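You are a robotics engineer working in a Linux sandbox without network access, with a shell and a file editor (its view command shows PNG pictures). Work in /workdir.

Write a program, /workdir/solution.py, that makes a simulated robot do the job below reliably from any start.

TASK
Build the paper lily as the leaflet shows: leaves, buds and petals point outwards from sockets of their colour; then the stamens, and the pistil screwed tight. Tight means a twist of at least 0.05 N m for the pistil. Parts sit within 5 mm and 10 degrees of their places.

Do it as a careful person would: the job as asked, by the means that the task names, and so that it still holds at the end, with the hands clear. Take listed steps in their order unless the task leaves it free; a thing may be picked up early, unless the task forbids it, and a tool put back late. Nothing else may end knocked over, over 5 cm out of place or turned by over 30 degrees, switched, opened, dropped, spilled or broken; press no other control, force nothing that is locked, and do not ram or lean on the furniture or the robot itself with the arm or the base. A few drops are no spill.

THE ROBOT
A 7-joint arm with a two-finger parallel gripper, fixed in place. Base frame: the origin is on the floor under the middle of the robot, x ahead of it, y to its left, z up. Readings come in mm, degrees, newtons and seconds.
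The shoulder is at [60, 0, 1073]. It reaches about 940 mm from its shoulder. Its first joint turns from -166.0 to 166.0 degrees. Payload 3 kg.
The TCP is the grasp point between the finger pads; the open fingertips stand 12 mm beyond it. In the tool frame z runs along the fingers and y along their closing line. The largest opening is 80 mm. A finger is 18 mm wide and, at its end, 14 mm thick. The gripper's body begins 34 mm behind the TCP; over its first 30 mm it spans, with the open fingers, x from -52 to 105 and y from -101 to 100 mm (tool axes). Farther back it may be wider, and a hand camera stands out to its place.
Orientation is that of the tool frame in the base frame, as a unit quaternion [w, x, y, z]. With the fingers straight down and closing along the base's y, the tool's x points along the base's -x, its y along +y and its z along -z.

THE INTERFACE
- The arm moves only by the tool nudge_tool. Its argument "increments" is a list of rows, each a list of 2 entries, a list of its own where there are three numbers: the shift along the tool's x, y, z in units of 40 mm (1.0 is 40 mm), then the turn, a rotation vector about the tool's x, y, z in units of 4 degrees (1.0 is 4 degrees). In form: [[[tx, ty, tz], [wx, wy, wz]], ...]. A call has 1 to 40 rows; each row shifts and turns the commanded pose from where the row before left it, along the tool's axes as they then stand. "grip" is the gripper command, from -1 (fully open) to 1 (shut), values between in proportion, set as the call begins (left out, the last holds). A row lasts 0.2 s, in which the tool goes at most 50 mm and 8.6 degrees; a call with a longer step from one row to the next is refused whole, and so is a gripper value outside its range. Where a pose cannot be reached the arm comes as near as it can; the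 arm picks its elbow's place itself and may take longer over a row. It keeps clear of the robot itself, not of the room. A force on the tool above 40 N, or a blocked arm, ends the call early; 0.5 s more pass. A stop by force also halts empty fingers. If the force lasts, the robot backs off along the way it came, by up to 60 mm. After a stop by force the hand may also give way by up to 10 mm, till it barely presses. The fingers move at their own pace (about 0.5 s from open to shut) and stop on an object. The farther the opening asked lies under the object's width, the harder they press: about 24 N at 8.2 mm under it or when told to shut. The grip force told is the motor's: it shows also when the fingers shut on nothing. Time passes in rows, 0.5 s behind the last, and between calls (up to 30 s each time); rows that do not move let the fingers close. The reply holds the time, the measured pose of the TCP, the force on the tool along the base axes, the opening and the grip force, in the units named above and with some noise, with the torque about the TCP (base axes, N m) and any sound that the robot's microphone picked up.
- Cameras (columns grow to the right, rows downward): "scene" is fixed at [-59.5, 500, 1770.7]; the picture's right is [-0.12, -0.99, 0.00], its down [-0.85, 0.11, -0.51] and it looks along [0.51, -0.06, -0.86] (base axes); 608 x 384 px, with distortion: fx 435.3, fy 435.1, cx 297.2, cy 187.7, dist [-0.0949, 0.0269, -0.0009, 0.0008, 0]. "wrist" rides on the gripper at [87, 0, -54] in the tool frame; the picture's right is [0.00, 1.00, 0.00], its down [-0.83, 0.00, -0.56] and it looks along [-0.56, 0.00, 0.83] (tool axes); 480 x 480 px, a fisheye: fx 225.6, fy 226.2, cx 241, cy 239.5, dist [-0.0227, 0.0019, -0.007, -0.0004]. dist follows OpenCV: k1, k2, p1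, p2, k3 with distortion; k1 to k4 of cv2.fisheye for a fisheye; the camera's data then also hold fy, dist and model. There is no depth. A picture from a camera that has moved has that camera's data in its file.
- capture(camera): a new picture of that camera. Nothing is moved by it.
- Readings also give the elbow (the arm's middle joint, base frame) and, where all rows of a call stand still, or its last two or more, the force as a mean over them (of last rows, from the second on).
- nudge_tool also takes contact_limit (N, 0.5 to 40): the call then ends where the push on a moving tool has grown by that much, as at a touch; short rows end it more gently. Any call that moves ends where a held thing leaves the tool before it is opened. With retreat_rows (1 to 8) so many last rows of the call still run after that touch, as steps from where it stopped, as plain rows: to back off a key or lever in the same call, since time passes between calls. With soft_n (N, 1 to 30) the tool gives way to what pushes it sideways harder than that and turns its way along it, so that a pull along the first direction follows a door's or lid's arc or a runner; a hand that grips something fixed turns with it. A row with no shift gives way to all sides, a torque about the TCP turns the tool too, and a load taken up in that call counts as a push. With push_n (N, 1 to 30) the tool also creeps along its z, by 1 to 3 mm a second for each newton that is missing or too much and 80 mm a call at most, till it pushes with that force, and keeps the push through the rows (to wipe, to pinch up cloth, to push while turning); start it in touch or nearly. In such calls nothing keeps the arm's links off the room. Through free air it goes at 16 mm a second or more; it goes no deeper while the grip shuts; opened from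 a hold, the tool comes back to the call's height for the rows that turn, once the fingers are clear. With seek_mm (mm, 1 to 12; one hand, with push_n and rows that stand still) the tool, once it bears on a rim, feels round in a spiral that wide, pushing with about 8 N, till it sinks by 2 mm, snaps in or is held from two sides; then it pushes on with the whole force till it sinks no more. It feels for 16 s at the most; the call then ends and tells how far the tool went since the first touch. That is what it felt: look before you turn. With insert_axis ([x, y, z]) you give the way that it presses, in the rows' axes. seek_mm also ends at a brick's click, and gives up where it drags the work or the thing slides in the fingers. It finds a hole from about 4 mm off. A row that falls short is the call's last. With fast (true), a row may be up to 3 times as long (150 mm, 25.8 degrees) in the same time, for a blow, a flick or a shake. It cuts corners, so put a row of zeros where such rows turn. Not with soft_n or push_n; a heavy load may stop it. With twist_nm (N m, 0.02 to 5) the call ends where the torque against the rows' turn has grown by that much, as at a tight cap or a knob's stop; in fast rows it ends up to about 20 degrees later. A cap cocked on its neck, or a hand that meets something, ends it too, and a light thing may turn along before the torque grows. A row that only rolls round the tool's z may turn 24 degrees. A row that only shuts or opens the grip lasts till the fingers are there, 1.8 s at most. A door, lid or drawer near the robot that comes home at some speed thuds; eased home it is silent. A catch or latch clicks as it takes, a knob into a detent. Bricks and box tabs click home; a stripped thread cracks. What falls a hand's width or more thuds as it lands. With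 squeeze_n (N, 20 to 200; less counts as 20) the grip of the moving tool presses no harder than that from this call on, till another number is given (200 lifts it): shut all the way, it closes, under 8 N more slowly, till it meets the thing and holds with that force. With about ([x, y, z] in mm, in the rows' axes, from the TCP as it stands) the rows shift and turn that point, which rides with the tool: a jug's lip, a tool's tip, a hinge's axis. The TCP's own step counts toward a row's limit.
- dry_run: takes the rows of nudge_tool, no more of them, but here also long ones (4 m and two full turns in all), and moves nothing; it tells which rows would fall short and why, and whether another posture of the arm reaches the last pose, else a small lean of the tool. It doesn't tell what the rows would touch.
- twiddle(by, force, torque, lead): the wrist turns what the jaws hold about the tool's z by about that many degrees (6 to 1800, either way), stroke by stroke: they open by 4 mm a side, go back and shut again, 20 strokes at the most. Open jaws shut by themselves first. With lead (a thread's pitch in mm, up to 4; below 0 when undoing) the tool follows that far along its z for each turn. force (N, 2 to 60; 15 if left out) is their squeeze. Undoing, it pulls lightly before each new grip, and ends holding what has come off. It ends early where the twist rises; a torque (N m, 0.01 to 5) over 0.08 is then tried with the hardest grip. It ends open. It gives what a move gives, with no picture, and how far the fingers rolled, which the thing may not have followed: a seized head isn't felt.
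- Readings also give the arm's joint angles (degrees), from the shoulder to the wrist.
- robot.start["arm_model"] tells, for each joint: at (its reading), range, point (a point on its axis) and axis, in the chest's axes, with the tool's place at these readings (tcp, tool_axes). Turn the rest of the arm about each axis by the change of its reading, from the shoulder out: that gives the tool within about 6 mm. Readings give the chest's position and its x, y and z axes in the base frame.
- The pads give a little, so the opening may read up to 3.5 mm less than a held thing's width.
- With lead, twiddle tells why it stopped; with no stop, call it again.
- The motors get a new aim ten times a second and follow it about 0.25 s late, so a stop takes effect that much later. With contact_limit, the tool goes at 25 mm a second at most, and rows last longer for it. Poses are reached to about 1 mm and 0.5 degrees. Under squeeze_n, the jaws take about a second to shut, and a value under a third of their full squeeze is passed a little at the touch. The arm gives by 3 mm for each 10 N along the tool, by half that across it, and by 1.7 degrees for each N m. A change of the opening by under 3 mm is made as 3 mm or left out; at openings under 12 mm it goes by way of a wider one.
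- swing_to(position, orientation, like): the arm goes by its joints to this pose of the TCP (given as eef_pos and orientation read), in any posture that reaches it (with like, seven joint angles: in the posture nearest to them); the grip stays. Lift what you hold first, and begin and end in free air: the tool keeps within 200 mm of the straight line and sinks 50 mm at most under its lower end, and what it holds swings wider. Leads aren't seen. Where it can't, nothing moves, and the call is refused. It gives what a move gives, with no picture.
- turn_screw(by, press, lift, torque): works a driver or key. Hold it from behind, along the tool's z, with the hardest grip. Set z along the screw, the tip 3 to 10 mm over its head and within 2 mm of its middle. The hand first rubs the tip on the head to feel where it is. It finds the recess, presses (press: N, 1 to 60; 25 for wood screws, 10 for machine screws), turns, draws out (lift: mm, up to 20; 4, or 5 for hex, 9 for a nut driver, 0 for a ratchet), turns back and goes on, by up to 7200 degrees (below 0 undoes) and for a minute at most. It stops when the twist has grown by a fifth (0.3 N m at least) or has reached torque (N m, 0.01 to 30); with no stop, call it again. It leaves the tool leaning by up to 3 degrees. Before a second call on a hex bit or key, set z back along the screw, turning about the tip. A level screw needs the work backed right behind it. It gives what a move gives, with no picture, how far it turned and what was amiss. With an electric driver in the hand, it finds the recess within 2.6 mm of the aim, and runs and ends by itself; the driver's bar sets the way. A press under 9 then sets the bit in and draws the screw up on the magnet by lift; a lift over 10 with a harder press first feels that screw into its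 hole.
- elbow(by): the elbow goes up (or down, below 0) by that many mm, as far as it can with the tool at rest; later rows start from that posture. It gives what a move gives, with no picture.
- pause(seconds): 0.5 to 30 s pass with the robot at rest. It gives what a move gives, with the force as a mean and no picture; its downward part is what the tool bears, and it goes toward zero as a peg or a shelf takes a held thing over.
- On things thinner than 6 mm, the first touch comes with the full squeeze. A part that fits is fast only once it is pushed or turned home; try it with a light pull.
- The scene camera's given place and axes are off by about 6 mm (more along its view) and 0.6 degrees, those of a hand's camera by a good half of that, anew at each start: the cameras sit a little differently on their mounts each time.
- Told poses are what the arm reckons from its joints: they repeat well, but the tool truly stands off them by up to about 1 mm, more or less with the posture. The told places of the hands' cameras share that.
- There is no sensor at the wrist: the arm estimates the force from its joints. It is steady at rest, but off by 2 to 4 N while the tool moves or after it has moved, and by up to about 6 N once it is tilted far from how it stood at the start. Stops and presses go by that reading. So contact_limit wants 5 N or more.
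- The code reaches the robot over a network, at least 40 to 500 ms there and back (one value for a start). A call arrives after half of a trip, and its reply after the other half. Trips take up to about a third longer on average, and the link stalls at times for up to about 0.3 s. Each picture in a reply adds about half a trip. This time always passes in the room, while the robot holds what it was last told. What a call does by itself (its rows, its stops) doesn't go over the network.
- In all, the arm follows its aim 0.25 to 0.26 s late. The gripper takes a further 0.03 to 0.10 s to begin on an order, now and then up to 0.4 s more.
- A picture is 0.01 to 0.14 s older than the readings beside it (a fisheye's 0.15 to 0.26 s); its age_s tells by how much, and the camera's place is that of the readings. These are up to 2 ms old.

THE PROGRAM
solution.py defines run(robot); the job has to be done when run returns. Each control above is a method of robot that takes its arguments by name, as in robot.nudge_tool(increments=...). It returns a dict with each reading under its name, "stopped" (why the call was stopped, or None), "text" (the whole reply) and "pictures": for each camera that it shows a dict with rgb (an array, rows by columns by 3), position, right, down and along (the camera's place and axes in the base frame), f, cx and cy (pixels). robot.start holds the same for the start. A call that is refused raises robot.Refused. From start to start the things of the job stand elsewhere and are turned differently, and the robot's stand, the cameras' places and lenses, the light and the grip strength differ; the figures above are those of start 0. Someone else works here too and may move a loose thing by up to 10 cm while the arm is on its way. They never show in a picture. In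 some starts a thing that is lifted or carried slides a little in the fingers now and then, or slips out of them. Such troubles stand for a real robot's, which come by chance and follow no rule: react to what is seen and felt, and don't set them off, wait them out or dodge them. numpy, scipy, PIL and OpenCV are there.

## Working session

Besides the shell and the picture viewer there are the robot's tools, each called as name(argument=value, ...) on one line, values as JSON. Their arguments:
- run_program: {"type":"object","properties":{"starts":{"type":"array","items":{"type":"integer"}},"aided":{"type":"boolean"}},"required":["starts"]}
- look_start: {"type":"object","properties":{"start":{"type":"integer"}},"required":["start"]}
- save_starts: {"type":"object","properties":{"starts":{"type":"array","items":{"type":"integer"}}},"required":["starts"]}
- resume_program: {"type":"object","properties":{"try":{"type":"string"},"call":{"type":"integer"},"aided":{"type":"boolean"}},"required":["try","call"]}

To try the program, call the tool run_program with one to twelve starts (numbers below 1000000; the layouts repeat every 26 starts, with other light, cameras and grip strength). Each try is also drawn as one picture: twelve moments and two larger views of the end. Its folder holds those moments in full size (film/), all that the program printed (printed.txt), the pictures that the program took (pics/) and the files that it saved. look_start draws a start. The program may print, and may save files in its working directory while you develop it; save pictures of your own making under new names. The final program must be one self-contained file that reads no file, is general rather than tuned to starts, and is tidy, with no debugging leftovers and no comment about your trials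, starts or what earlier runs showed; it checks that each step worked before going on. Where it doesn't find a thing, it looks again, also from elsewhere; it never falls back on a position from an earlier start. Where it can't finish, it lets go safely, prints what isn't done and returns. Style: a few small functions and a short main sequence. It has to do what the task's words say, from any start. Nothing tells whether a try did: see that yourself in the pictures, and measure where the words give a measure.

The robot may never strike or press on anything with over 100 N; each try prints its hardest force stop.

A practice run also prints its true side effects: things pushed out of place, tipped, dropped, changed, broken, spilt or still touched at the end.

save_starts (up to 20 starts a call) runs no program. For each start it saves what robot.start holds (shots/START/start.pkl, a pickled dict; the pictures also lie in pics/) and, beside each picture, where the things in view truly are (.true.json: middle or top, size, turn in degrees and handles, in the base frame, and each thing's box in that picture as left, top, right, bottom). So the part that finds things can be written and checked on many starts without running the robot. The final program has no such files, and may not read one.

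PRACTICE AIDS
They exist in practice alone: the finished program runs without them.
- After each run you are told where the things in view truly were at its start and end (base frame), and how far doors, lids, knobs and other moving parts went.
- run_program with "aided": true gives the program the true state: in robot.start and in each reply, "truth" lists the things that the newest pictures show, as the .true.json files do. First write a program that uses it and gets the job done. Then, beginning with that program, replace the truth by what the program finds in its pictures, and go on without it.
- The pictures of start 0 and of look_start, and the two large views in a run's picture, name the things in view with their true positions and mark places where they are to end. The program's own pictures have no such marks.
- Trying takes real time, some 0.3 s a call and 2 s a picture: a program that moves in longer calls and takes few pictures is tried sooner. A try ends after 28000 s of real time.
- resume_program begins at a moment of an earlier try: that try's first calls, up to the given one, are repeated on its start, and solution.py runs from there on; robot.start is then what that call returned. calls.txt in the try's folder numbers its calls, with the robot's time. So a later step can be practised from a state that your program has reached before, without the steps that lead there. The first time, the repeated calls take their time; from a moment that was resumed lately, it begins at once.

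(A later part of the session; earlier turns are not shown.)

```bash
cd /workdir && sed -n 1312,1780p solution.py
```

```text
        yield from self.rests(part)


# ---------------------------------------------------------------- getting about

def raised(tool, height):
    """A tool pose at another height, drawn in or pushed out as far as the arm's reach asks for."""
    tool = shift(0, 0, height - tool[2, 3]) @ tool
    outward = heading(azimuth(tool[:3, 3] - SHOULDER))
    while tool[2, 3] > 950 and stretch(tool) > 705:
        tool = shift(-5 * outward) @ tool
    while stretch(tool) < 255:
        tool = shift(5 * outward) @ tool
    return tool


def crossing(arm, goal, height):
    """Tool poses across the table at a height, turning as the joints do, and the joint angles on the way."""
    start, end = raised(arm.aim, height), raised(goal, height)
    here, there = arm.joints.solve(start, arm.angles), arm.joints.solve(end, arm.joints.solve(goal))
    if here is None or there is None:
        return [], []
    count = int(max(apart(start, end)[0] / 40, abs(there - here).max() / 7)) + 2
    angles = np.linspace(here, there, count)
    arc = np.linspace(*((radius(pose[:3, 3]), azimuth(pose[:3, 3] - SHOULDER)) for pose in (start, end)), count)
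    poses = [placed(pose, (*SHOULDER[:2], height) + reach * heading(side))
             for pose, (reach, side) in zip(arm.joints.forward(angles)[0], arc)]
    return [start, *poses[1:-1], end], angles


def swing_high(arm, goal, angles, halvings=3):
    """Swings to a posture high over a tool pose; in two stages, if it cannot be done at once."""
    try:
        arm.swing(raised(goal, 1100), angles)
    except Trouble:
        if not halvings:
            raise
        between = (arm.angles + angles) / 2
        swing_high(arm, arm.joints.forward(between[None])[0][0], between, halvings - 1)
        swing_high(arm, goal, angles, halvings - 1)


def swing_over(arm, goal):
    """Changes the arm's posture high over the table; by way of a plain one, if need be."""
    angles = arm.joints.solve(goal)
    if angles is None:
        raise Trouble("the place is out of reach")
    arm.glide(raised(arm.aim, max(arm.aim[2, 3], 950)), raised(arm.aim, 1100))
    try:
        swing_high(arm, goal, angles)
    except Trouble:
        side = azimuth(arm.aim[:3, 3] - SHOULDER)
        plain = placed(downward(side), SHOULDER + 500 * heading(side))
        swing_high(arm, plain, arm.joints.solve(plain))
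        swing_high(arm, goal, angles)


def travel(arm, scene, goal):
    """Moves the hand up, across and down to a pose, keeping as low as there is room."""
    cloud = thinned(scene.cloud(), 8)
    obstacles = cKDTree(cloud)

    def clear(tool, angles):
        load = apply(tool @ arm.held.pose, arm.held.shape.corners) if arm.held else tool[None, :3, 3]
        return (slack(tool, arm.opening, cloud) >= 15 and forearm_clear(arm.joints, angles, cloud, 0)
                and load[:, 2].min() > TABLE + 15 and obstacles.query(load)[0].min() > 18)
    for height in np.arange(min(max(arm.aim[2, 3], goal[2, 3]), 1190), 1200, 25):
        path, angles = crossing(arm, goal, height)
        if path and all(map(clear, path, angles)):
            rise = path[:1] if height > arm.aim[2, 3] + 1 else []
            arrived = not arm.glide(*rise, *path[1:]) and abs(arm.angles - angles[-1]).max() < 60
            break
    else:
        arrived = False
    if not arrived or arm.joints.solve(goal, arm.angles) is None:
        swing_over(arm, goal)
        arm.go(raised(goal, min(height, 1100)), step=30)
    if apart(arm.aim, goal)[0] > 1:
        arm.go(goal, step=30)


def within_reach(arm, tool, cloud):
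    angles = arm.joints.solve(tool, margin=5) if 270 < stretch(tool) < 712 else None
    return angles is not None and forearm_clear(arm.joints, angles, cloud)


ASKANCE = ((0, 50), (180, 20), (90, 45), (-90, 45))  # swivels and leans of the hand that catch the light differently


def look_from(arm, scene, tools):
    """The view from the first of some tool poses that is not washed out, or else the best of them."""
    views = []
    for tool in tools:
        travel(arm, scene, tool)
        views.append(arm.look())
        if views[-1].glare <= GLARE:
            break
    if not views:
        raise Trouble("no place to look from")
    return min(views, key=lambda view: view.glare)


def look_at(arm, scene, spot, side, offset):
    """A view of a spot from above, with the camera off it by an offset and on about the given side of the hand."""
    cloud = thinned(scene.cloud(), 8)
    offset = offset - np.clip(radius(spot + offset) - 860, 0, 150) * heading(azimuth(spot - SHOULDER))

    def standpoint(lowest, attitudes):
        for height, (swivel, lean) in product(range(lowest, 440, 40), attitudes):
            tool = downward(side + swivel, lean)
            tool = placed(tool, spot + offset + height * Z - tool[:3, :3] @ arm.camera.mount[:3, 3])
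            if stretch(tool) < 700 and slack(tool, arm.opening, cloud, 25) >= 25 and within_reach(arm, tool, cloud):
                yield tool
                return
    usual = standpoint(160, product((0, 40, -40, 90, -90, 180), (15, 30, 0, 45)))
    return look_from(arm, scene, chain(usual, *(standpoint(240, [attitude]) for attitude in ASKANCE)))


def look_around(arm, scene, spot):
    """Views of a spot from four sides, as far as the hand gets there."""
    views = []
    for side in azimuth(spot - SHOULDER) + np.array([-20, -100, -180, -265]):
        with suppress(Trouble):
            views.append(look_at(arm, scene, spot + 90 * Z, side, 75 * heading(side)))
    return views or sweep(arm, scene)


def look_down(arm, scene, stations, height):
    """Views from some stations round the robot, given by reach and side; never quite the same ones twice."""
    views = []
    for reach, side in CHANCE.uniform(-1, 1, 2) * (20, 6) + stations:
        tools = (raised(placed(downward(side + swivel, lean), SHOULDER + reach * heading(side)), height)
                 for swivel, lean in ((-8, 25), *ASKANCE))
        views.append(look_from(arm, scene, (tool for tool in tools if arm.joints.solve(tool) is not None)))
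    return views


def sweep(arm, scene):
    """Views of the whole table, as far as it is within reach."""
    sides = azimuth((FLOOR_PLAN - SHOULDER)[scene.top & (radius(FLOOR_PLAN) < 900)].T)
    sides = np.linspace(min(sides.max() - 11, 100), max(sides.min() + 11, -100), 5)
    return look_down(arm, scene, [*product([510], sides), *product([710], sides[::-1])], 1060)


# ---------------------------------------------------------------- keeping track of things

def gather(scene, views, area):
    """Adds the parts within an area that are not accounted for."""
    for view in views:
        view.blot(view.visible, [EASEL.skin], scene.furniture[0].pose)
        for thing in (scene.stand, *scene.loose, *scene.mounted):
            coloured = [piece for piece, colour in zip(thing.shape.pieces, thing.shape.colours) if colour != "stone"]
            view.blot(view.unexplained, coloured, thing.pose)
    area = area & scene.bare
    levels = [(shape, area, MARKS[shape][3]) for shape in MARKS]
    if scene.mounted:  # a part may have fallen on the flower
        levels += [(shape, area & footprint(scene.stand.middle[None], 150), range(35, 180, 15)) for shape in MARKS]
    for shape, region, heights in levels:
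        if count := scene.missing(shape) - len(scene.spare(shape)):
            known = [part for part in scene.things() if part.shape is shape]
            scene.loose += find_parts(shape, count, views, region, heights, known)


def survey(arm, scene):
    """Finds the furniture, and all else on the table that is not accounted for."""
    if not scene.stand:
        scene.inland = find_table(look_down(arm, scene, [(450, -60), (450, 0), (450, 60)], 1170))
    views = sweep(arm, scene)
    if not scene.stand:
        calibrate(arm.camera, views)
    scene.inland = find_table(views)
    leaflet, boards = find_furniture(views, scene.top)
    scene.furniture = [leaflet, *boards]
    scene.stand = scene.stand or Thing(STAND, find_stand(STAND, views, scene.top & scene.bare)[0])
    gather(scene, views + (locate_stand(arm, scene) if scene.mounted else []), True)
    scene.furniture += [holder for board in boards for holder in find_holders(views, board)]


def locate_stand(arm, scene):
    """Measures the stand from four sides, and follows it if it has moved. Returns the views."""
    for _ in range(4):
        spot, flower = scene.stand.pose[:3, 3], scene.flower()
        views = look_around(arm, scene, spot)
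        pose, quality = track(flower, scene.stand.pose, views, (2, 2, 0.3, 0.03, 0.03, 2))
        if quality < 0.5:
            found = find_stand(flower, views, footprint(spot[None], 160))
            pose, quality = found if found[1] > quality else (pose, quality)
        if quality < 0.3:
            pose = find_stand(flower, sweep(arm, scene), scene.top & scene.bare)[0]
        scene.move_stand(pose)
        if quality > 0.3 and np.linalg.norm(pose[:3, 3] - spot) < 15:
            return views
    raise Trouble("the stand is not to be seen")


def settled(scene, part, pose, views):
    """A fitted pose, corrected by what the part rests on. A lying pistil's is unrolled, as its flats do not show."""
    shape, corners = part.shape, apply(pose, part.shape.corners)
    if corners[:, 2].min() > TABLE + 2 and gap_in_plan(corners, scene.cloud(part)) > 4:
        lower, quality = refine(shape, grounded(shape, pose), views, (3, 3, 0.3, 3, 3, 3), (4, 3, 2, 1.5))
        pose = lower if quality > 0.4 else pose
    if shape is PISTIL and tilt(pose) > 30:
        return pose @ turn(Z, azimuth(pose[2]) + 90)
    height = apply(pose, PEG[0])[:, 2].min() - TABLE
    if shape in RESTING and height < 15 and tilt(pose) < 90:  # the peg's end is on the table or on a board
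        return shift(0, 0, round(height, -1) - height) @ pose
    return pose


def find_again(scene, part, views):
    """The pose of a part about its last place, and how well it fits."""
    pose, quality = track(part.shape, part.pose, views, part.doubt)
    quality -= absurdity(part.shape, pose)
    if quality > 0.75:
        return pose, quality
    found = search(part.shape, apply(pose, MARKS[part.shape][0]), views)
    margin = 0.3 if quality > 0.3 and scene.sits(Thing(part.shape, pose)) else 0.1
    return found if found[1] > quality + margin else (pose, quality)


def inspect(arm, scene, part):
    """Measures a loose part from close by and returns the views. If it is not there, it is sought nearby."""
    side, views = azimuth(part.middle - SHOULDER), []
    for offset in (55 * heading(side + 90), 100 * heading(side + 30)):
        pair = [look_at(arm, scene, part.middle, side, sign * offset) for sign in (-1, 1)]
        scene.follow(pair, part.middle)
        views += [view.behind(scene.stand, *scene.mounted) for view in pair]
        pose, quality = find_again(scene, part, views)
        if quality > 0.65:
            break
    if quality > 0.4:
        part.pose = settled(scene, part, pose, views)
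        return views
    seek(arm, scene, part)
    raise Trouble(f"the {part.shape.name} is not where it was")


def seek(arm, scene, part):
    """Forgets a part, and looks for what lies about its last place."""
    scene.loose.remove(part)
    gather(scene, look_around(arm, scene, part.middle), footprint(part.middle[None], 170))


def find_swung(shape, pose, view):
    """The likeliest pose of a held part that has swung or slid far between the pads."""
    starts = [shift(slide * Z) @ pivoted(7 * Z, Y, angle) @ pose for angle, slide in product(range(-88, 89, 8), (0, 4))]
    poses, qualities = zip(*(refine(shape, start, [view], (3, 0.6, 3, 2, 5, 2), WIDE, held=True) for start in starts))
    return poses[np.argmax(qualities + agreement(shape, view.tool @ poses, [view]).clip(max=0.3))]


def fit_held(arm, view, fit):
    """The held part's pose in the tool frame, and how well it fits a view."""
    pose, doubt = arm.grasp, np.repeat([0.6, 2.0], 3)
    if arm.opening < 8.6 and abs(pose[1, 1]) > 0.7:  # a collar that is pressed flat can only move along the pads
        pose = twisted(pose, np.r_[-pose[1, 3] * Y, np.degrees(np.cross(pose[:3, 1], Y)) * np.sign(pose[1, 1])])
        doubt[[1, 3, 5]] /= 5
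    return fit(arm.held.shape, pose, [view], doubt, held=True)


def see_held(arm):
    """Measures how the part sits in the fingers, out in the open. Returns the view past it, and how well it shows."""
    view, part = arm.look(), arm.held
    pose, quality = fit_held(arm, view, track)
    part.pose = pose if quality > 0.3 else find_swung(part.shape, arm.grasp, view)
    if (apart(arm.grasp, part.pose) > (1.5, 4)).any():
        arm.grasp = part.pose
    return view.behind(Thing(part.shape, view.tool @ part.pose)), quality


# ---------------------------------------------------------------- handling parts

def pick(arm, scene, part, grip, views):
    """Brings the fingers round a part, and takes it."""
    planned = part.pose @ grip.tool
    arm.open(grip.opening)
    travel(arm, scene, planned @ shift(0, 0, -HOVER))
    view = arm.look().behind(scene.stand, *scene.mounted)
    pose, quality = refine(part.shape, part.pose, [view], (2, 4))
    if quality < 0.3 or np.linalg.norm(apply(pose - part.pose, part.shape.middle)) > 7:
        raise Trouble(f"the {part.shape.name} is not under the fingers")
    part.pose = refine(part.shape, part.pose, views + [view], part.doubt, (4, 3, 2, 1.5))[0]
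    tool = part.pose @ grip.tool
    if slack(tool, grip.opening, scene.cloud(part), 0) < -1.2:  # no room to lean as the closer look asks for
        tool = placed(planned, apply(tool, 8 * Z)) @ shift(0, 0, -8)
    arm.settle(tool @ shift(0, 0, -14))
    arm.glide(tool, step=3, contact_limit=8)
    part.doubt = LYING
    if apart(arm.pose, tool)[0] > 3:
        raise Trouble(f"the fingers meet something on the way to the {part.shape.name}")
    take_hold(arm, scene, part, grip, view)


def pinch(arm, part, grip):
    """Shuts the fingers on a part; once more and a little higher, if their tips catch the rim of its socket."""
    force = 20 if part.shape in (BUD, STAMENS) else 25
    arm.shut(force)
    if part.plugged and arm.opening > grip.width + 1.5:
        arm.open(grip.opening)
        arm.settle(shift(0, 0, 1.2) @ arm.pose)
        arm.shut(force)
    if abs(arm.opening - grip.width) > 4:
        arm.open(grip.opening + 4)
        raise Trouble(f"the fingers missed the {part.shape.name}")


def take_hold(arm, scene, part, grip, before):
    """Takes a part, lifts it and looks at how it sits."""
    pinch(arm, part, grip)
    scene.loose.remove(part)
    arm.held, place, plugged = part, part.pose, part.plugged
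    arm.grasp = part.pose = inverse(arm.pose) @ place
    if plugged:  # a peg that leans in its socket would jam
        peg = place @ shift(-8 * Z)
        arm.go(placed(turn(Z, azimuth(peg[:3, 0])), peg[:3, 3]) @ inverse(peg) @ arm.aim, step=1.5, rest=1)
    arm.go(shift(0, 0, 20) @ arm.aim, step=3 if plugged else 5)
    arm.go(shift(0, 0, 20) @ arm.aim, step=15)
    after, quality = see_held(arm)
    if plugged and place[2, 3] < TABLE + 30 and scene.boards and not board_stayed(scene, part, before, after):
        arm.glide(shift(0, 0, -40) @ arm.aim, step=2)
        let_go(arm, scene, place)
        raise Trouble(f"the {part.shape.name} sticks in its holder")
    if quality < 0.3:
        raise Trouble(f"the {part.shape.name} sits badly in the fingers")
    arm.grasp = part.pose


def board_stayed(scene, part, before, after):
    """Whether the board stayed behind: it shows in its place in two views, or the part's peg shows bare."""
    board = min(scene.boards, key=lambda board: apart(board.pose, after.tool)[0])
    first, second = (refine(BOARD, board.pose, [view], np.divide(FLAT, 4))[1] for view in (before, after))
    peg = Shape("peg", (part.shape.colours[-1], PEG[:1]))
    return second > first * (0.8 - agreement(peg, (after.tool @ part.pose)[None], [after])[0])


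def held_grip(arm):
    return Grip(inverse(arm.held.pose), arm.opening + 0.5, 0)


def give_up(arm, scene, pose):
    """Counts the held part as loose again, in the pose in which it is expected to end."""
    part, arm.held = arm.held, None
    part.pose = pose
    scene.loose.append(part)
    return part


def let_go(arm, scene, pose):
    """Opens the fingers a little and backs away along them."""
    give_up(arm, scene, pose)
    arm.open(max(arm.opening + RELEASE + 0.5, 13))
    arm.go(arm.aim @ shift(0, 0, -HOVER), step=8)


def check_holder(arm, scene, site):
    """Measures the holder of a site from above, and forgets it if it does not show as an empty one."""
    holder, spot = site.socket, site.pose[:3, 3]
    view = look_at(arm, scene, spot, azimuth(spot - SHOULDER), 0 * Z)
    pose, quality = refine(HOLDER, holder.pose, [view], (3, 3, 0.1, 0.01, 0.01, 0.01), (5, 3, 2, 1.5))
    if quality < 0.18:
        scene.furniture.remove(holder)
        raise Trouble("the holder is not where it was")
    holder.pose = pose


def locate_seat(arm, scene, site, view, height):
    """Measures a socket in a view from above and in a second one, with the held part at a height over it."""
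    base, pose = site.socket, site.socket.pose
    if base is scene.stand:
        pose, quality = track(scene.flower(), pose, [view], (1, 1, 0.2, 0.02, 0.02, 1))
        if quality < 0.3 and agreement(scene.flower(), pose[None], [view])[0] < -0.1:  # not just hidden by the part
            raise Trouble("the stand is not where it was")
    arm.settle(shift(0, 0, height) @ pose @ site.seat @ held_grip(arm).tool)
    close = arm.look().behind(Thing(site.shape, arm.pose @ arm.held.pose))
    views = [view.behind(*scene.mounted), close.behind(*scene.mounted)]
    pose = refine(base.shape, pose, views, (1, 1, 0.4, 0.02, 0.02, 0.7), (4, 3, 2, 1.5))[0]
    if base is scene.stand:
        scene.move_stand(shift(0, 0, base.pose[2, 3] - pose[2, 3]) @ pose)
    return pose @ site.seat


def hover(arm, scene, site, height):
    """Holds the part at a height over its socket and measures it. Returns the view, and how well the part shows."""
    travel(arm, scene, shift(0, 0, height) @ site.socket.pose @ site.seat @ held_grip(arm).tool)
    view, quality = see_held(arm)
    if quality < 0.3:
        raise Trouble(f"the {site.shape.name} sits badly in the fingers")
    return view, quality


def likely_spots(scene, site, grasp):
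    """Spots round the measured middle of a socket, and the odds that the peg goes in at each."""
    spots = np.mgrid[-4:4.1:0.25, -4:4.1:0.25].reshape(2, -1).T
    sight = unit(apply(inverse(grasp), LENS))[:2]  # the camera tells least about what is off along its view
    astray = spots - (1.0 * (site.shape is LEAF and site.socket is scene.stand), 0)
    return spots, np.exp(-(astray ** 2).sum(1) / 3 + (astray @ sight) ** 2 / 5)


def insert(arm, scene, site):
    """Lowers the held part into a socket or on to the stud, and lets it go if it went in.

    The rim slopes, so the height at which a try is stopped tells how far off the middle it was.
    A part that is hidden down in the flower is lifted and looked at, and put back the same way if it was in.
    """
    lead, grasp, width, entered = LEADS.get(site.shape, 11), arm.held.pose, arm.opening, False
    limit = 6.5 if site.shape is BUD and width > 9 else 9
    spots, odds = likely_spots(scene, site, grasp)

    def inside(offset):
        return offset[2] < lead - 3.7 and np.linalg.norm(offset[:2]) < 3.5 and abs(arm.opening - width) < 1
    view, shown = hover(arm, scene, site, lead + 60)
    for _ in range(9):
        grip, spot = held_grip(arm), spots[odds.argmax()]
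        if site.gap(grip) == np.inf or apart(grasp, arm.held.pose)[1] > 10:
            return
        seat = locate_seat(arm, scene, site, view, lead + 12)
        tool, last = seat @ shift(spot, 0) @ grip.tool, np.clip(3, site.gap(grip) - 1.5, site.gap(grip) + 1.5)
        arm.settle(shift(0, 0, lead + 3) @ tool, contact_limit=14)
        arm.glide(shift(0, 0, max(last, lead - 6.5)) @ tool, step=1, contact_limit=limit, rest=1)
        low = inverse(seat) @ arm.pose
        pose, quality = fit_held(arm, arm.look().behind(scene.stand, *scene.mounted), refine)
        seen = quality > max(0.7 * shown, 0.3)
        offset = apply(low, (pose if seen else arm.held.pose)[:3, 3])
        if inside(offset) and (seen or entered or site.socket is not scene.stand):
            arm.glide(shift(0, 0, last - offset[2]) @ arm.aim, step=1.5, contact_limit=6, rest=1)
            arm.held.doubt = SOCKETED
            return let_go(arm, scene, seat)
        arm.go(shift(0, 0, 15) @ arm.aim, step=4)
        view, shown = hover(arm, scene, site, lead + 60)
        offset = apply(low, arm.held.pose[:3, 3])
        if not (entered := inside(offset)):
            miss = abs(spots - (spot + offset[:2]) / 2).max(1)
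            odds *= (miss > 0.8) * (0.1 + np.exp(-0.5 * (lead - 3.3 + np.minimum(miss, 3.6) - offset[2]) ** 2))


def lay(arm, scene, site):
    """Sets the held part on the table."""
    travel(arm, scene, shift(0, 0, 40) @ site.pose @ held_grip(arm).tool)
    see_held(arm)
    tool = shift(0, 0, min(site.gap(held_grip(arm)), 25)) @ site.pose @ held_grip(arm).tool
    arm.settle(shift(0, 0, 4) @ tool)
    arm.glide(shift(0, 0, -0.5) @ tool, step=1.5, contact_limit=8, rest=1)
    let_go(arm, scene, (site.fall or site).pose)


def put(arm, scene, sites):
    """Puts the held part at the first of some sites that takes it, or else at the best place on the table."""
    def cost(site):
        return site.put(grip) + site.effort(grip) if site.put(grip) < np.inf else np.inf

    def rests():
        part = Thing(arm.held.shape, placed(downward(0) @ arm.held.pose, arm.pose[:3, 3]))
        yield from sorted(scene.rests(part), key=cost)
    grip = held_grip(arm)
    for site in chain(sites, rests()):
        if cost(site) < np.inf:
            (insert if site.socket else lay)(arm, scene, site)
            if not arm.held:
                return
            grip = held_grip(arm)
    raise Trouble(f"there is no place for the {arm.held.shape.name}")


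def way_aside(scene, part):
    """The best move of a part to a roomy place on the table."""
    return best_move(scene.source(part), list(scene.rests(part)), part.grips)


# ---------------------------------------------------------------- pushing parts that no grip fits
```

```bash
cd /workdir && sed -n 1780,2090p solution.py; ls runs | tail -8; tail -n 60 runs/070_start164/calls.txt | cut -c1-260 | head -30
```

```text
@dataclass
class Shove:
    """A push on a lying part: where and which way, how the part moves step by step, and how poor a choice it is."""
    point: np.ndarray
    way: np.ndarray
    motions: list
    cost: float


def awkwardness(scene, part, pose):
    """How poorly a part would lie in a pose: hard to grip, far off, hemmed in, by the flower or by the table's edge."""
    site, middle = Site(part.shape, pose, scene.cloud(part), scene.joints), apply(pose, part.shape.middle)
    least = 20
    for grip in grips(part.shape):
        least = min(least, grip.cost + site.take(grip)) if grip.cost < min(least - 2, 15) else least
    far_off = max(radius(pose[:3, 3]) - 750, 0) / 8 + np.maximum(radius(middle) - (750, 800), 0).sum() / 15
    by_edge = max(50 - scene.inland[cell_of(middle)], 0) / 3
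    by_flower = max(190 - scene.off_flower(middle), 0) / 5
    room = min(gap_in_plan(site.others[site.others[:, 2] > site.skin[:, 2].min() + 3], site.skin), 30) / 4
    return least + far_off + by_edge + by_flower - room


def shoves(scene, part):
    """The free ways to push a part. It slides off, and swings the more, the farther the push passes by its middle."""
    cloud, skin, middle, root = scene.cloud(part), thinned(part.skin, 3), part.middle, part.pose[:3, 3]
    obstacles, high = cKDTree(cloud[cloud[:, 2] > skin[:, 2].min() + 3]), skin[skin[:, 2] > skin[:, 2].min() + 6]

    def hindrance(motion):
        """How many of the part's points are next to other things, and how close it is to the table's edge."""
        return np.array([np.isfinite(obstacles.query(apply(motion, skin), distance_upper_bound=3)[0]).sum(),
                         max(23 - scene.inland[cell_of(apply(motion, [root, middle]))].min(), 0)])
    allowed, axis = hindrance(np.eye(4)) + (2, 5), azimuth(middle - root)
    for side, share in product((0, 55, 90, 125, -55, -90, -125), (0.03, 0.25, 0.45, 0.62, 0.8)):  # not at the thin tip
        way, lanes = heading(axis + side), high @ heading(axis + side - np.copysign(90, side))
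        point = high[(high @ way + 4 * abs(lanes - lanes.min() - share * np.ptp(lanes))).argmin()]
        lever = (point - middle) * (X + Y)
        swing = np.degrees(np.cross(lever, way)[2] / (lever @ lever + 2 * skin[:, :2].var(0).sum()))
        steps = accumulate([shift(5 * way) @ pivoted(point, Z, 5 * swing)] * 18, np.matmul)
        motions = list(takewhile(lambda motion: (hindrance(motion) <= allowed).all(), steps))
        for count in (count for count in (5, 9, 13, 18) if count <= len(motions)):
            outward = max(radius(apply(motions[count - 1], point)) - max(radius(point), 780), 0)
            cost = awkwardness(scene, part, motions[count - 1] @ part.pose) + outward / 4 + count / 8
            yield Shove(point, way, motions[:count], cost + CHANCE.uniform(0, 3))


def first_touch(pusher, skin, way):
    """How far some points go in a direction till they meet others, and where they do."""
    across = np.c_[np.cross(Z, way), Z]
    pairs = cKDTree(pusher @ across).sparse_distance_matrix(cKDTree(skin @ across), 1.5, output_type="ndarray")
    gaps = (skin[pairs["j"]] - pusher[pairs["i"]]) @ way
    return (gaps.min(), skin[pairs["j"][gaps.argmin()]]) if len(pairs) else (1e3, SHOULDER)


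def stroke(arm, scene, part, shove, pusher, opening):
    """The tool's way for a shove, or None. The pusher, given as points in the tool frame, keeps low down."""
    point, way, cloud, skin = shove.point, shove.way, thinned(scene.cloud(part), 3), thinned(part.skin, 2)
    obstacles, tip = cKDTree(cloud), pusher[pusher[:, 2] > pusher[:, 2].max() - 1].mean(0)
    errors = (0 * Z, 3.5 * Z, 3 * np.cross(Z, way), 3 * np.cross(way, Z))
    rest, motions = skin[np.linalg.norm(skin - point, axis=1) > 25], [np.eye(4), *shove.motions]

    def free(tool, motion, rises=(0,)):
        return stretch(tool) < 708 and all(
            obstacles.query(apply(tool, pusher) + rise * Z, distance_upper_bound=9)[0].min() > 1.5 + min(rise / 4, 5)
            and slack(tool, opening, np.vstack([cloud, apply(motion, rest)]) - rise * Z, 0) >= 0 for rise in rises)
    for height, lean, swivel in product((2, 12, 25, 38), (0, 20, 35, 46), (0, 30, -30, 60, -60, 90, -90)):
        tool = downward(azimuth(point - SHOULDER) + swivel, lean)
        tool = placed(tool, np.r_[(point - apply(tool, tip))[:2], TABLE + height - apply(tool, pusher)[:, 2].min()])
        if not free(shift(-10 * way) @ tool, shift(-500 * Z)):
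            continue
        gaps, touches = zip(*(first_touch(apply(tool, pusher) + error, skin, way) for error in errors))
        tool = shift(gaps[0] * way) @ tool
        spot = apply(tool, tip)
        path = [shift(apply(motion, spot) - spot) @ tool for motion in (shift(-8 * way), *shove.motions)]
        if (np.ptp(gaps) < 8 and np.linalg.norm(touches[0] - point) < 14 and all(map(free, path, motions))
                and all(free(path[end], motions[end], range(0, 160, 15)) and within_reach(arm, path[end], cloud)
                        for end in (0, -2))):
            return path
    return None


def push(arm, scene, part, shove, path):
    """Moves a part by a gentle stroke."""
    travel(arm, scene, shift(0, 0, 35) @ path[0])
    arm.settle(shift(0, 0, 20) @ path[0])
    arm.glide(path[0], step=3, contact_limit=6)
    arm.glide(*path[1:], step=6, contact_limit=10)
    back = shift(path[-2][:3, 3] - path[-1][:3, 3]) @ arm.aim
    arm.glide(back, shift(0, 0, 35) @ back, step=8)
    part.pose = shove.motions[-1] @ part.pose


def rake(arm, scene, part, shove, pistil):
    """Pushes a part that is too far off for the fingers with the foot of the pistil."""
    views, move = inspect(arm, scene, pistil), way_aside(scene, pistil)
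    if not move.grip:
        return coax(arm, scene, pistil)
    pick(arm, scene, pistil, move.grip, views)
    if path := stroke(arm, scene, part, shove, pistil.skin, arm.opening):
        push(arm, scene, part, shove, path)
    put(arm, scene, [move.target])


def coax(arm, scene, part):
    """Frees a part that no grip fits: takes a neighbour away, or pushes the part so that it lies more handily."""
    for other in scene.loose:
        if other is not part and gap_in_plan(other.skin, part.skin) < 15 and way_aside(scene, other).grip:
            views = inspect(arm, scene, other)
            if (move := way_aside(scene, other)).grip:
                return carry(arm, scene, other, views, move)
    pistils = [pistil for pistil in scene.spare(PISTIL) if pistil is not part]
    options = product([] if part.plugged else shoves(scene, part), [None, *pistils])
    for shove, pistil in sorted(options, key=lambda option: option[0].cost + 7 * bool(option[1])):
        if pistil and stroke(arm, scene, part, shove, apply(inverse(grips(PISTIL)[0].tool), PISTIL.skin), 16):
            return rake(arm, scene, part, shove, pistil)
        if not pistil and (path := stroke(arm, scene, part, shove, SHUT_FINGERS.skin, 0)):
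            arm.open(0)
            push(arm, scene, part, shove, path)
            return arm.open(30)
    raise Trouble(f"the {part.shape.name} lies where the hand cannot get at it")


def carry(arm, scene, part, views, move, seats=()):
    """Makes a planned move with a part. Without a plan, or after three failures, the part is coaxed instead."""
    part.barred.append(move.grip)
    if not move.grip or len(part.barred) % 4 == 0:
        return coax(arm, scene, part)
    if move.target.socket in scene.furniture:
        check_holder(arm, scene, move.target)
    pick(arm, scene, part, move.grip, views)
    put(arm, scene, [move.target, *seats])
    if move.cost < 50:  # a costlier move leads nowhere in particular, and is not to be made over and over
        part.barred.clear()


# ---------------------------------------------------------------- making room

def clear(arm, scene, taken_up):
    """Sets aside the loose parts that would lie under or close beside what taken_up(shape) stands for."""
    def in_the_way(part):
        if scene.off_flower(part.middle) > 280:
            return False
        ghost = thinned(np.vstack([taken_up(part.shape) + 6 * way for way in (X, -X, Y, -Y, -Z)]), 3)
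        source = Site(part.shape, part.pose, np.vstack([scene.cloud(part), ghost]), arm.joints)
        return (cKDTree(ghost).query(part.skin)[0].min() < 6
                or not best_move(source, list(scene.rests(part)), grips(part.shape)).grip)
    for _ in range(10):
        part = next(filter(in_the_way, scene.loose), None)
        if part:
            views = inspect(arm, scene, part)
            if in_the_way(part):
                carry(arm, scene, part, views, way_aside(scene, part))


def clear_flower(arm, scene):
    """Makes room for the flower: each part has to be free once those that go on before it are mounted."""
    order = list(SEATS)
    clear(arm, scene, lambda shape: scene.finished(order[:order.index(shape)]))


def handicap(scene, pose):
    """How awkward the leaves' seats are with the stand in a pose: hard to reach, or too near the leaflet."""
    furniture = np.vstack([thing.skin for thing in scene.furniture])
    if gap_in_plan(apply(pose, STAND.corners), furniture) < 5:
        return np.inf
    cloud, total = np.vstack([furniture, apply(pose, STAND.skin)]), 0
    for seat in SEATS[LEAF]:
        site = Site(LEAF, pose @ seat, cloud, scene.joints, scene.stand)
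        flat = (grip for grip in grips(LEAF) if grip.cost < 1.5 and site.put(grip) < np.inf and site.effort(grip) < 9)
        total += min((site.strain(grip) for grip in flat), default=10)
        total += depth_in(LEAFLET, apply(inverse(scene.furniture[0].pose), site.skin))
    return total


def handier(scene, home):
    """The best pose for the stand within a small shift and turn from where it stood."""
    inward = -heading(azimuth(home[:3, 3] - SHOULDER))
    return min((shift(turn(Z, side)[:3, :3] @ inward * distance) @ home @ turn(Z, angle)
                for distance, side, angle in product((20, 42), (0, 40, -40), (0, 13, -13, 26, -26))),
               key=lambda pose: handicap(scene, pose) + apart(home, pose).sum() / 100)


def shift_stand(arm, scene, home):
    """Sets the stand a little nearer and turns it a little, if not all leaves would go on well otherwise."""
    if handicap(scene, scene.stand.pose) < 1:
        return
    goal = handier(scene, home)
    clear(arm, scene, lambda shape: apply(goal, STAND.skin))
    cloud = thinned(scene.cloud(scene.stand), 6)
    holds = [turn(Z, yaw) @ shift(0, 1.5, 108.5) @ downward(side) for yaw in (0, 120, 240) for side in (0, 180)]
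    hold = next((hold for hold in holds if all(
        slack(pose @ hold, 62, cloud) > 5 and within_reach(arm, pose @ hold, cloud)
        for pose in (scene.stand.pose, goal))), None)
    if hold is None:
        return
    arm.open(62)
    travel(arm, scene, shift(0, 0, 50) @ scene.stand.pose @ hold)
    quality = refine(STAND, scene.stand.pose, [arm.look()], (1.5, 1))[1]
    if quality < 0.3 or arm.glide(scene.stand.pose @ hold, step=4, contact_limit=8):
        raise Trouble("the stand is not under the fingers")
    arm.shut(40)
    arm.glide(shift(0, 0, 4) @ arm.aim, shift(0, 0, 4) @ goal @ hold, goal @ hold, step=2, rest=2)
    scene.move_stand(arm.pose @ inverse(hold))
    arm.open(62)
    arm.go(shift(0, 0, 50) @ arm.aim, step=10)
    locate_stand(arm, scene)


# ---------------------------------------------------------------- the job

def advance(arm, scene, shape):
    """Looks at the handiest part of a shape, and makes the next move with it unless it is in its seat."""
    if len(scene.spare(shape)) < scene.missing(shape) or len(scene.boards) < 2:
        survey(arm, scene)
    if not scene.spare(shape):
        raise Trouble(f"no {shape.name} is to be seen")
    part = min(scene.spare(shape), key=lambda part: (
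        part.doubt != SOCKETED, len(part.barred) // 3, np.linalg.norm(part.middle - arm.pose[:3, 3])))
    views = inspect(arm, scene, part)
    if scene.sits(part):
        if shape is PISTIL:
            tighten(arm, scene, part)
        return scene.mount(part)
    seats = scene.seats(part)
    carry(arm, scene, part, views, first_move(scene.source(part), seats, scene.stops(part), part.grips), seats)


def build(arm, scene):
    """Mounts the parts in the leaflet's order, and looks the flower over at the end."""
    for _ in range(120):
        if not any(map(scene.missing, SEATS)):
            scene.review(persist(locate_stand, arm, scene))
        shape = next(filter(scene.missing, SEATS), None)
        if shape is None:
            return
        persist(advance, arm, scene, shape)
    raise Trouble(f"the {shape.name} does not get to its seat")


def tighten(arm, scene, pistil):
    """Screws the pistil down till the twist rises, and once more to be sure of it."""
    cloud = thinned(scene.cloud(), 6)
    tools = (placed(downward(azimuth(pistil.middle - SHOULDER) + swivel), apply(pistil.pose, 67 * Z))
             for swivel in (0, 45, -45, 90, -90, 180))
    tool = next((tool for tool in tools if within_reach(arm, tool, cloud)), None)
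    if tool is None:
        raise Trouble("the pistil is out of reach")
    arm.open(30)
    travel(arm, scene, shift(0, 0, HOVER) @ tool)
    arm.settle(tool, contact_limit=8)
    stops = 0
    for _ in range(6):
        stops = stops + 1 if "torque" in (arm.call("twiddle", by=720, force=15, torque=0.08, lead=1) or "") else 0
        if stops == 2:
            break
    arm.aim = arm.pose
    arm.open(30)
    arm.go(shift(0, 0, HOVER) @ arm.aim, step=10)
    if stops < 2:
        raise Trouble("the pistil does not get tight")


def free_hand(arm, scene):
    """Gets the hand empty and clear after a step went wrong."""
    if arm.held and arm.opening < 3:
        give_up(arm, scene, grounded(arm.held.shape, arm.pose @ arm.held.pose))
    arm.glide(shift(0, 0, 30) @ arm.aim, step=10)
    if arm.held:
        put(arm, scene, [])


def persist(step, arm, scene, *arguments):
    """Does a step, and starts it anew whenever it goes wrong."""
    for attempt in range(10):
        try:
            if attempt:
                free_hand(arm, scene)
            if attempt and scene.stand:
                locate_stand(arm, scene)
            return step(arm, scene, *arguments)
        except Trouble as trouble:
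            reason = trouble
    raise reason


def run(robot):
    arm = Arm(robot)
    scene = Scene(arm.joints)
    try:
        persist(survey, arm, scene)
        calibrate(arm.camera, persist(locate_stand, arm, scene), scene.stand)
        with suppress(Trouble):
            persist(shift_stand, arm, scene, scene.stand.pose)
            persist(clear_flower, arm, scene)
        build(arm, scene)
    except Trouble as trouble:
        left = [f"{scene.missing(shape)} x {shape.name}" for shape in SEATS if scene.missing(shape)]
        print(f"Stopped: {trouble}. Not done: {', '.join(left) or 'the last look'}.")
    with suppress(Trouble):
        free_hand(arm, scene)
069_start153
069_start154
070_start155
070_start161
070_start162
070_start163
070_start164
070_start165
903 1927.6 s nudge_tool
904 1927.9 s capture
905 1934.0 s nudge_tool
906 1936.3 s nudge_tool
907 1937.9 s nudge_tool
908 1946.8 s swing_to
909 1951.7 s swing_to
910 1954.7 s swing_to
911 1956.8 s swing_to
912 1958.8 s nudge_tool
913 1966.8 s nudge_tool
914 1968.9 s nudge_tool
915 1969.9 s nudge_tool
916 1970.2 s capture
917 1973.6 s nudge_tool
918 1974.6 s nudge_tool
919 1974.9 s capture
920 1978.2 s nudge_tool
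921 1979.2 s nudge_tool
922 1979.5 s capture
923 1982.9 s nudge_tool
924 1983.8 s nudge_tool
925 1984.2 s capture
926 1988.0 s nudge_tool
927 1989.5 s nudge_tool
928 1990.6 s nudge_tool
929 1990.9 s capture
930 1997.1 s nudge_tool
931 1999.4 s nudge_tool
932 2001.1 s nudge_tool
```

```bash
cd /workdir && ls runs/070_start164 | head; cat runs/070_start164/printed.txt | tail -5; tail -n 34 runs/070_start164/calls.txt; ls runs/070_start164/pics | tail -12; cat dev/tail.py | head -80
```

```text
calls.txt
film
film.png
pics
printed.txt
solution.py
Stopped: it found no way there; nothing moved. Not done: 1 x bud, 3 x pink petal, 3 x red petal, 1 x stamen ring, 1 x pistil.
929 1990.9 s capture
930 1997.1 s nudge_tool
931 1999.4 s nudge_tool
932 2001.1 s nudge_tool
933 2010.3 s swing_to
934 2015.2 s swing_to
935 2018.2 s swing_to
936 2020.3 s swing_to
937 2022.2 s nudge_tool
938 2030.2 s nudge_tool
939 2032.4 s nudge_tool
940 2033.4 s nudge_tool
941 2033.7 s capture
942 2037.0 s nudge_tool
943 2038.1 s nudge_tool
944 2038.4 s capture
945 2041.8 s nudge_tool
946 2042.8 s nudge_tool
947 2043.1 s capture
948 2046.5 s nudge_tool
949 2047.5 s nudge_tool
950 2047.8 s capture
951 2051.7 s nudge_tool
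952 2053.3 s nudge_tool
953 2054.2 s nudge_tool
954 2054.5 s capture
955 2060.6 s nudge_tool
956 2062.9 s nudge_tool
957 2064.5 s nudge_tool
958 2073.5 s swing_to
959 2078.4 s swing_to
960 2081.4 s swing_to
961 2083.6 s swing_to
962 2085.5 s nudge_tool
951_wrist.json
951_wrist.png
972_wrist.json
972_wrist.png
975_wrist.json
975_wrist.png
978_wrist.json
978_wrist.png
981_wrist.json
981_wrist.png
985_wrist.json
985_wrist.png


# ======== development hooks (not part of the final program)
import pickle as _pk, time as _time, traceback as _tb, sys as _sys
_L = open('log.txt', 'w'); _V = []; _F = []; _S = {'n': 0, 'arm': None, 'depth': 0, 'scene': None}; _t0 = _time.process_time()
def _rss(): import resource; return resource.getrusage(resource.RUSAGE_SELF).ru_maxrss // 1024
def _eul(p): return ' '.join('%.1f' % v for v in np.r_[p[:3, 3], Rotation.from_matrix(p[:3, :3]).as_euler('ZYX', degrees=True)])
def _v(a): return ' '.join('%.1f' % v for v in np.ravel(a))
def _log(*a):
    print('c%d' % _S['n'], '  ' * _S['depth'], *a, file=_L, flush=True)
def _desc(g, sh):
    e = Rotation.from_matrix(((turn(Y, 17.7) if sh is BUD else np.eye(4)) @ g.tool @ turn(X, 180))[:3, :3]).as_euler('XYZ', degrees=True)
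    return 'r%.0fl%.0f%s' % (e[0], e[1], 'i' if abs(e[2]) > 90 else 'o')
_call = Arm.call
def _c(self, control, **k):
    _S['n'] += 1; _S['arm'] = self
    r = _call(self, control, **k)
    snd = [l for l in self.reading['text'].split('\n') if 'sound' in l.lower() or 'heard' in l.lower()]
    if snd: _log('SOUND', snd)
    if r or 'squeeze_n' in k or control != 'nudge_tool':
        _log(control, {a: b for a, b in k.items() if a in ('contact_limit', 'squeeze_n', 'by')}, 'op %.1f g%.0f' % (self.opening, self.reading['gripper_force']), 'F', _v(self.reading['contact_force']), (r or '')[:90] if control != 'twiddle' else (r, _v(self.pose[:3, 3]), self.reading['text'][:300]))
    return r
Arm.call = _c
_look = Arm.look
def _l(self):
    v = _look(self); _S['n'] += 1; v.n = len(_V)
    _V.append(dict(tool=v.tool, opening=v.opening, mount=self.camera.mount, call=_S['n'], angles=self.angles)); return v
Arm.look = _l
_refine = refine
def refine(shape, pose, views, doubt=(6, 10), reaches=(6, 4, 3, 2, 1.5), held=False):
    frame = views[0].tool if held else np.eye(4)
    p, q = _refine(shape, pose, views, doubt, reaches, held); who = _sys._getframe(1)
    while who.f_code.co_name.startswith('<'): who = who.f_back
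    who = who.f_code.co_name
    if who not in ('search', 'find_holders', 'find_stand', 'find_furniture', 'track', 'find_swung'): _fit(who, shape, pose, p, q, views, frame)
    _S['q'] = _S.get('q', [])[-1:] + [q]
    return p, q
def _fit(who, shape, pose, p, q, views, frame, extra=''):
    _log('f%d' % len(_F), who, shape.name, 'v', *[v.n for v in views], 'q %.2f' % q + extra, 'd', _v(difference(pose, p)))
    _F.append((shape.name, frame @ pose, frame @ p, [v.n for v in views], q, who))
_track = track
def track(shape, pose, views, doubt, held=False):
    frame = views[0].tool if held else np.eye(4)
    p, q = _track(shape, pose, views, doubt, held)
    _fit(_sys._getframe(1).f_code.co_name, shape, pose, p, q, views, frame, ' (%.2f %.2f)' % tuple(_S['q'])); return p, q
_search = search
def search(shape, spot, views):
    p, q = _search(shape, spot, views); _fit('search', shape, shift(spot), p, q, views, np.eye(4)); return p, q
def _wrap(name, before=None, after=None):
    f = globals().get(name)
    if f is None: return
    def g(*a, **k):
        if before: _log(name, before(*a, **k))
        _S['depth'] += 1
        try: r = f(*a, **k)
        finally: _S['depth'] -= 1
        if after: _log(name, '->', after(r, *a, **k))
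        return r
    globals()[name] = g
_ti = Trouble.__init__
def _tr(self, *a): _ti(self, *a); _log('TROUBLE', *a); _S.setdefault('tr', []).append('c%d %s' % (_S['n'], str(a[0])[:60]))
Trouble.__init__ = _tr
def _site(s): return '%s(%s)' % (s.socket.shape.name[:5] if s.socket else 'table%d' % s.cost, _eul(s.pose))
def _snap(scene):
    if scene.stand: _S.setdefault('scenes', []).append((_S['n'], [(k, t.shape.name, t.pose.copy()) for k in ('furniture', 'loose', 'mounted') for t in getattr(scene, k)] + [('stand', 'stand', scene.stand.pose.copy())], scene.top))
    if len(_S.get('scenes', [])) % 5 == 1: _dump()
    return ''
def _dump(): _pk.dump(dict(views=_V, fits=_F, scenes=_S['scenes'], start=_S['start']), open('dump.pkl', 'wb'))
_wrap('advance', lambda arm, sc, sh: '=== %s m%d cpu%d %dMB' % (sh.name, len(sc.mounted), _time.process_time() - _t0, _rss()) + _snap(sc))
_wrap('inspect', None, lambda r, arm, sc, p: p.shape.name + ' ' + _eul(p.pose) + ' r%d low %.1f' % (radius(p.middle), p.skin[:, 2].min() - TABLE) + _snap(sc))
_wrap('carry', lambda arm, sc, p, v, m, *a: 'none' if not m.grip else '%.1f %s %s gap %.1f' % (m.cost, _desc(m.grip, p.shape), _site(m.target), m.target.gap(m.grip)))
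_glide = Arm.glide
def _g(self, *goals, **k):
    r = _glide(self, *goals, **k)
    if r == 'the arm fell short' or 'push_n' in k: _log('PUSH' if 'push_n' in k else 'SHORT', _v(difference(goals[-1], self.pose)), 'z %.1f' % (self.pose[2, 3] - TABLE), 'F', _v(self.reading['contact_force']), 'st %d' % stretch(goals[-1]), *([self.angles.round().astype(int), self.reading['text'][:160].replace('\n', '|')] if r else []))
    return r
Arm.glide = _g
_wrap('take_hold', None, lambda r, arm, sc, p, g, v: 'held-plan ' + _v(difference(inverse(g.tool), arm.held.pose)))
_wrap('insert', lambda arm, sc, s: _site(s) + ' gap %.1f' % s.gap(held_grip(arm)) + _snap(sc))
_wrap('let_go', lambda arm, sc, p: 'off ' + _v(difference(np.eye(4), inverse(p) @ arm.pose @ arm.held.pose)))
```

```bash
cd /workdir && cat runs/070_start164/pics/985_wrist.json | head -c 900; echo; ls runs/070_start162/pics | grep png | wc -l; ls runs/070_start162/pics | grep png | tail -70 | tr '\n' ' '; cat runs/070_start162/printed.txt; wc -l runs/070_start162/calls.txt; cat py; ls shots | head -40 | tr '\n' ' '
```

```text
{"position": [439.5, 220.5, 895.7], "right": [0.9774, -0.2115, 0.0017], "down": [-0.2002, -0.9224, 0.3303], "along": [-0.0684, -0.3231, -0.9439], "f": 225.6, "cx": 241.0, "cy": 239.5, "fy": 226.2, "dist": [-0.0227, 0.0019, -0.007, -0.0004], "model": "fisheye", "age_s": 0.244}
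335
666_wrist.png 669_wrist.png 674_wrist.png 684_wrist.png 689_wrist.png 694_wrist.png 699_wrist.png 704_wrist.png 709_wrist.png 714_wrist.png 719_wrist.png 723_wrist.png 727_wrist.png 732_wrist.png 735_wrist.png 739_wrist.png 749_wrist.png 753_wrist.png 757_wrist.png 760_wrist.png 766_wrist.png 774_wrist.png 777_wrist.png 781_wrist.png 785_wrist.png 792_wrist.png 795_wrist.png 799_wrist.png 802_wrist.png 807_wrist.png 816_wrist.png 819_wrist.png 824_wrist.png 828_wrist.png 832_wrist.png 835_wrist.png 839_wrist.png 845_wrist.png 848_wrist.png 852_wrist.png 855_wrist.png 859_wrist.png 864_wrist.png 872_wrist.png 875_wrist.png 879_wrist.png 883_wrist.png 889_wrist.png 892_wrist.png 897_wrist.png 907_wrist.png 914_wrist.png 917_wrist.png 921_wrist.png 925_wrist.png 930_wrist.png 934_wrist.png 940_wrist.png 943_wrist.png 947_wrist.png 952_wrist.png 956_wrist.png 961_wrist.png 970_wrist.png 973_wrist.png 978_wrist.png 982_wrist.png 988_wrist.png 991_wrist.png 997_wrist.png Stopped: the red petal lies where the hand cannot get at it. Not done: 1 x red petal, 1 x stamen ring, 1 x pistil.
1468 runs/070_start162/calls.txt
#!/bin/bash
cd /workdir; PYTHONPATH=$PYTHONPATH:/workdir/dev OMP_NUM_THREADS=1 OPENBLAS_NUM_THREADS=1 exec python3 "$@"
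0 1 10 11 12 2 3 4 5 6 7 8 9 
```

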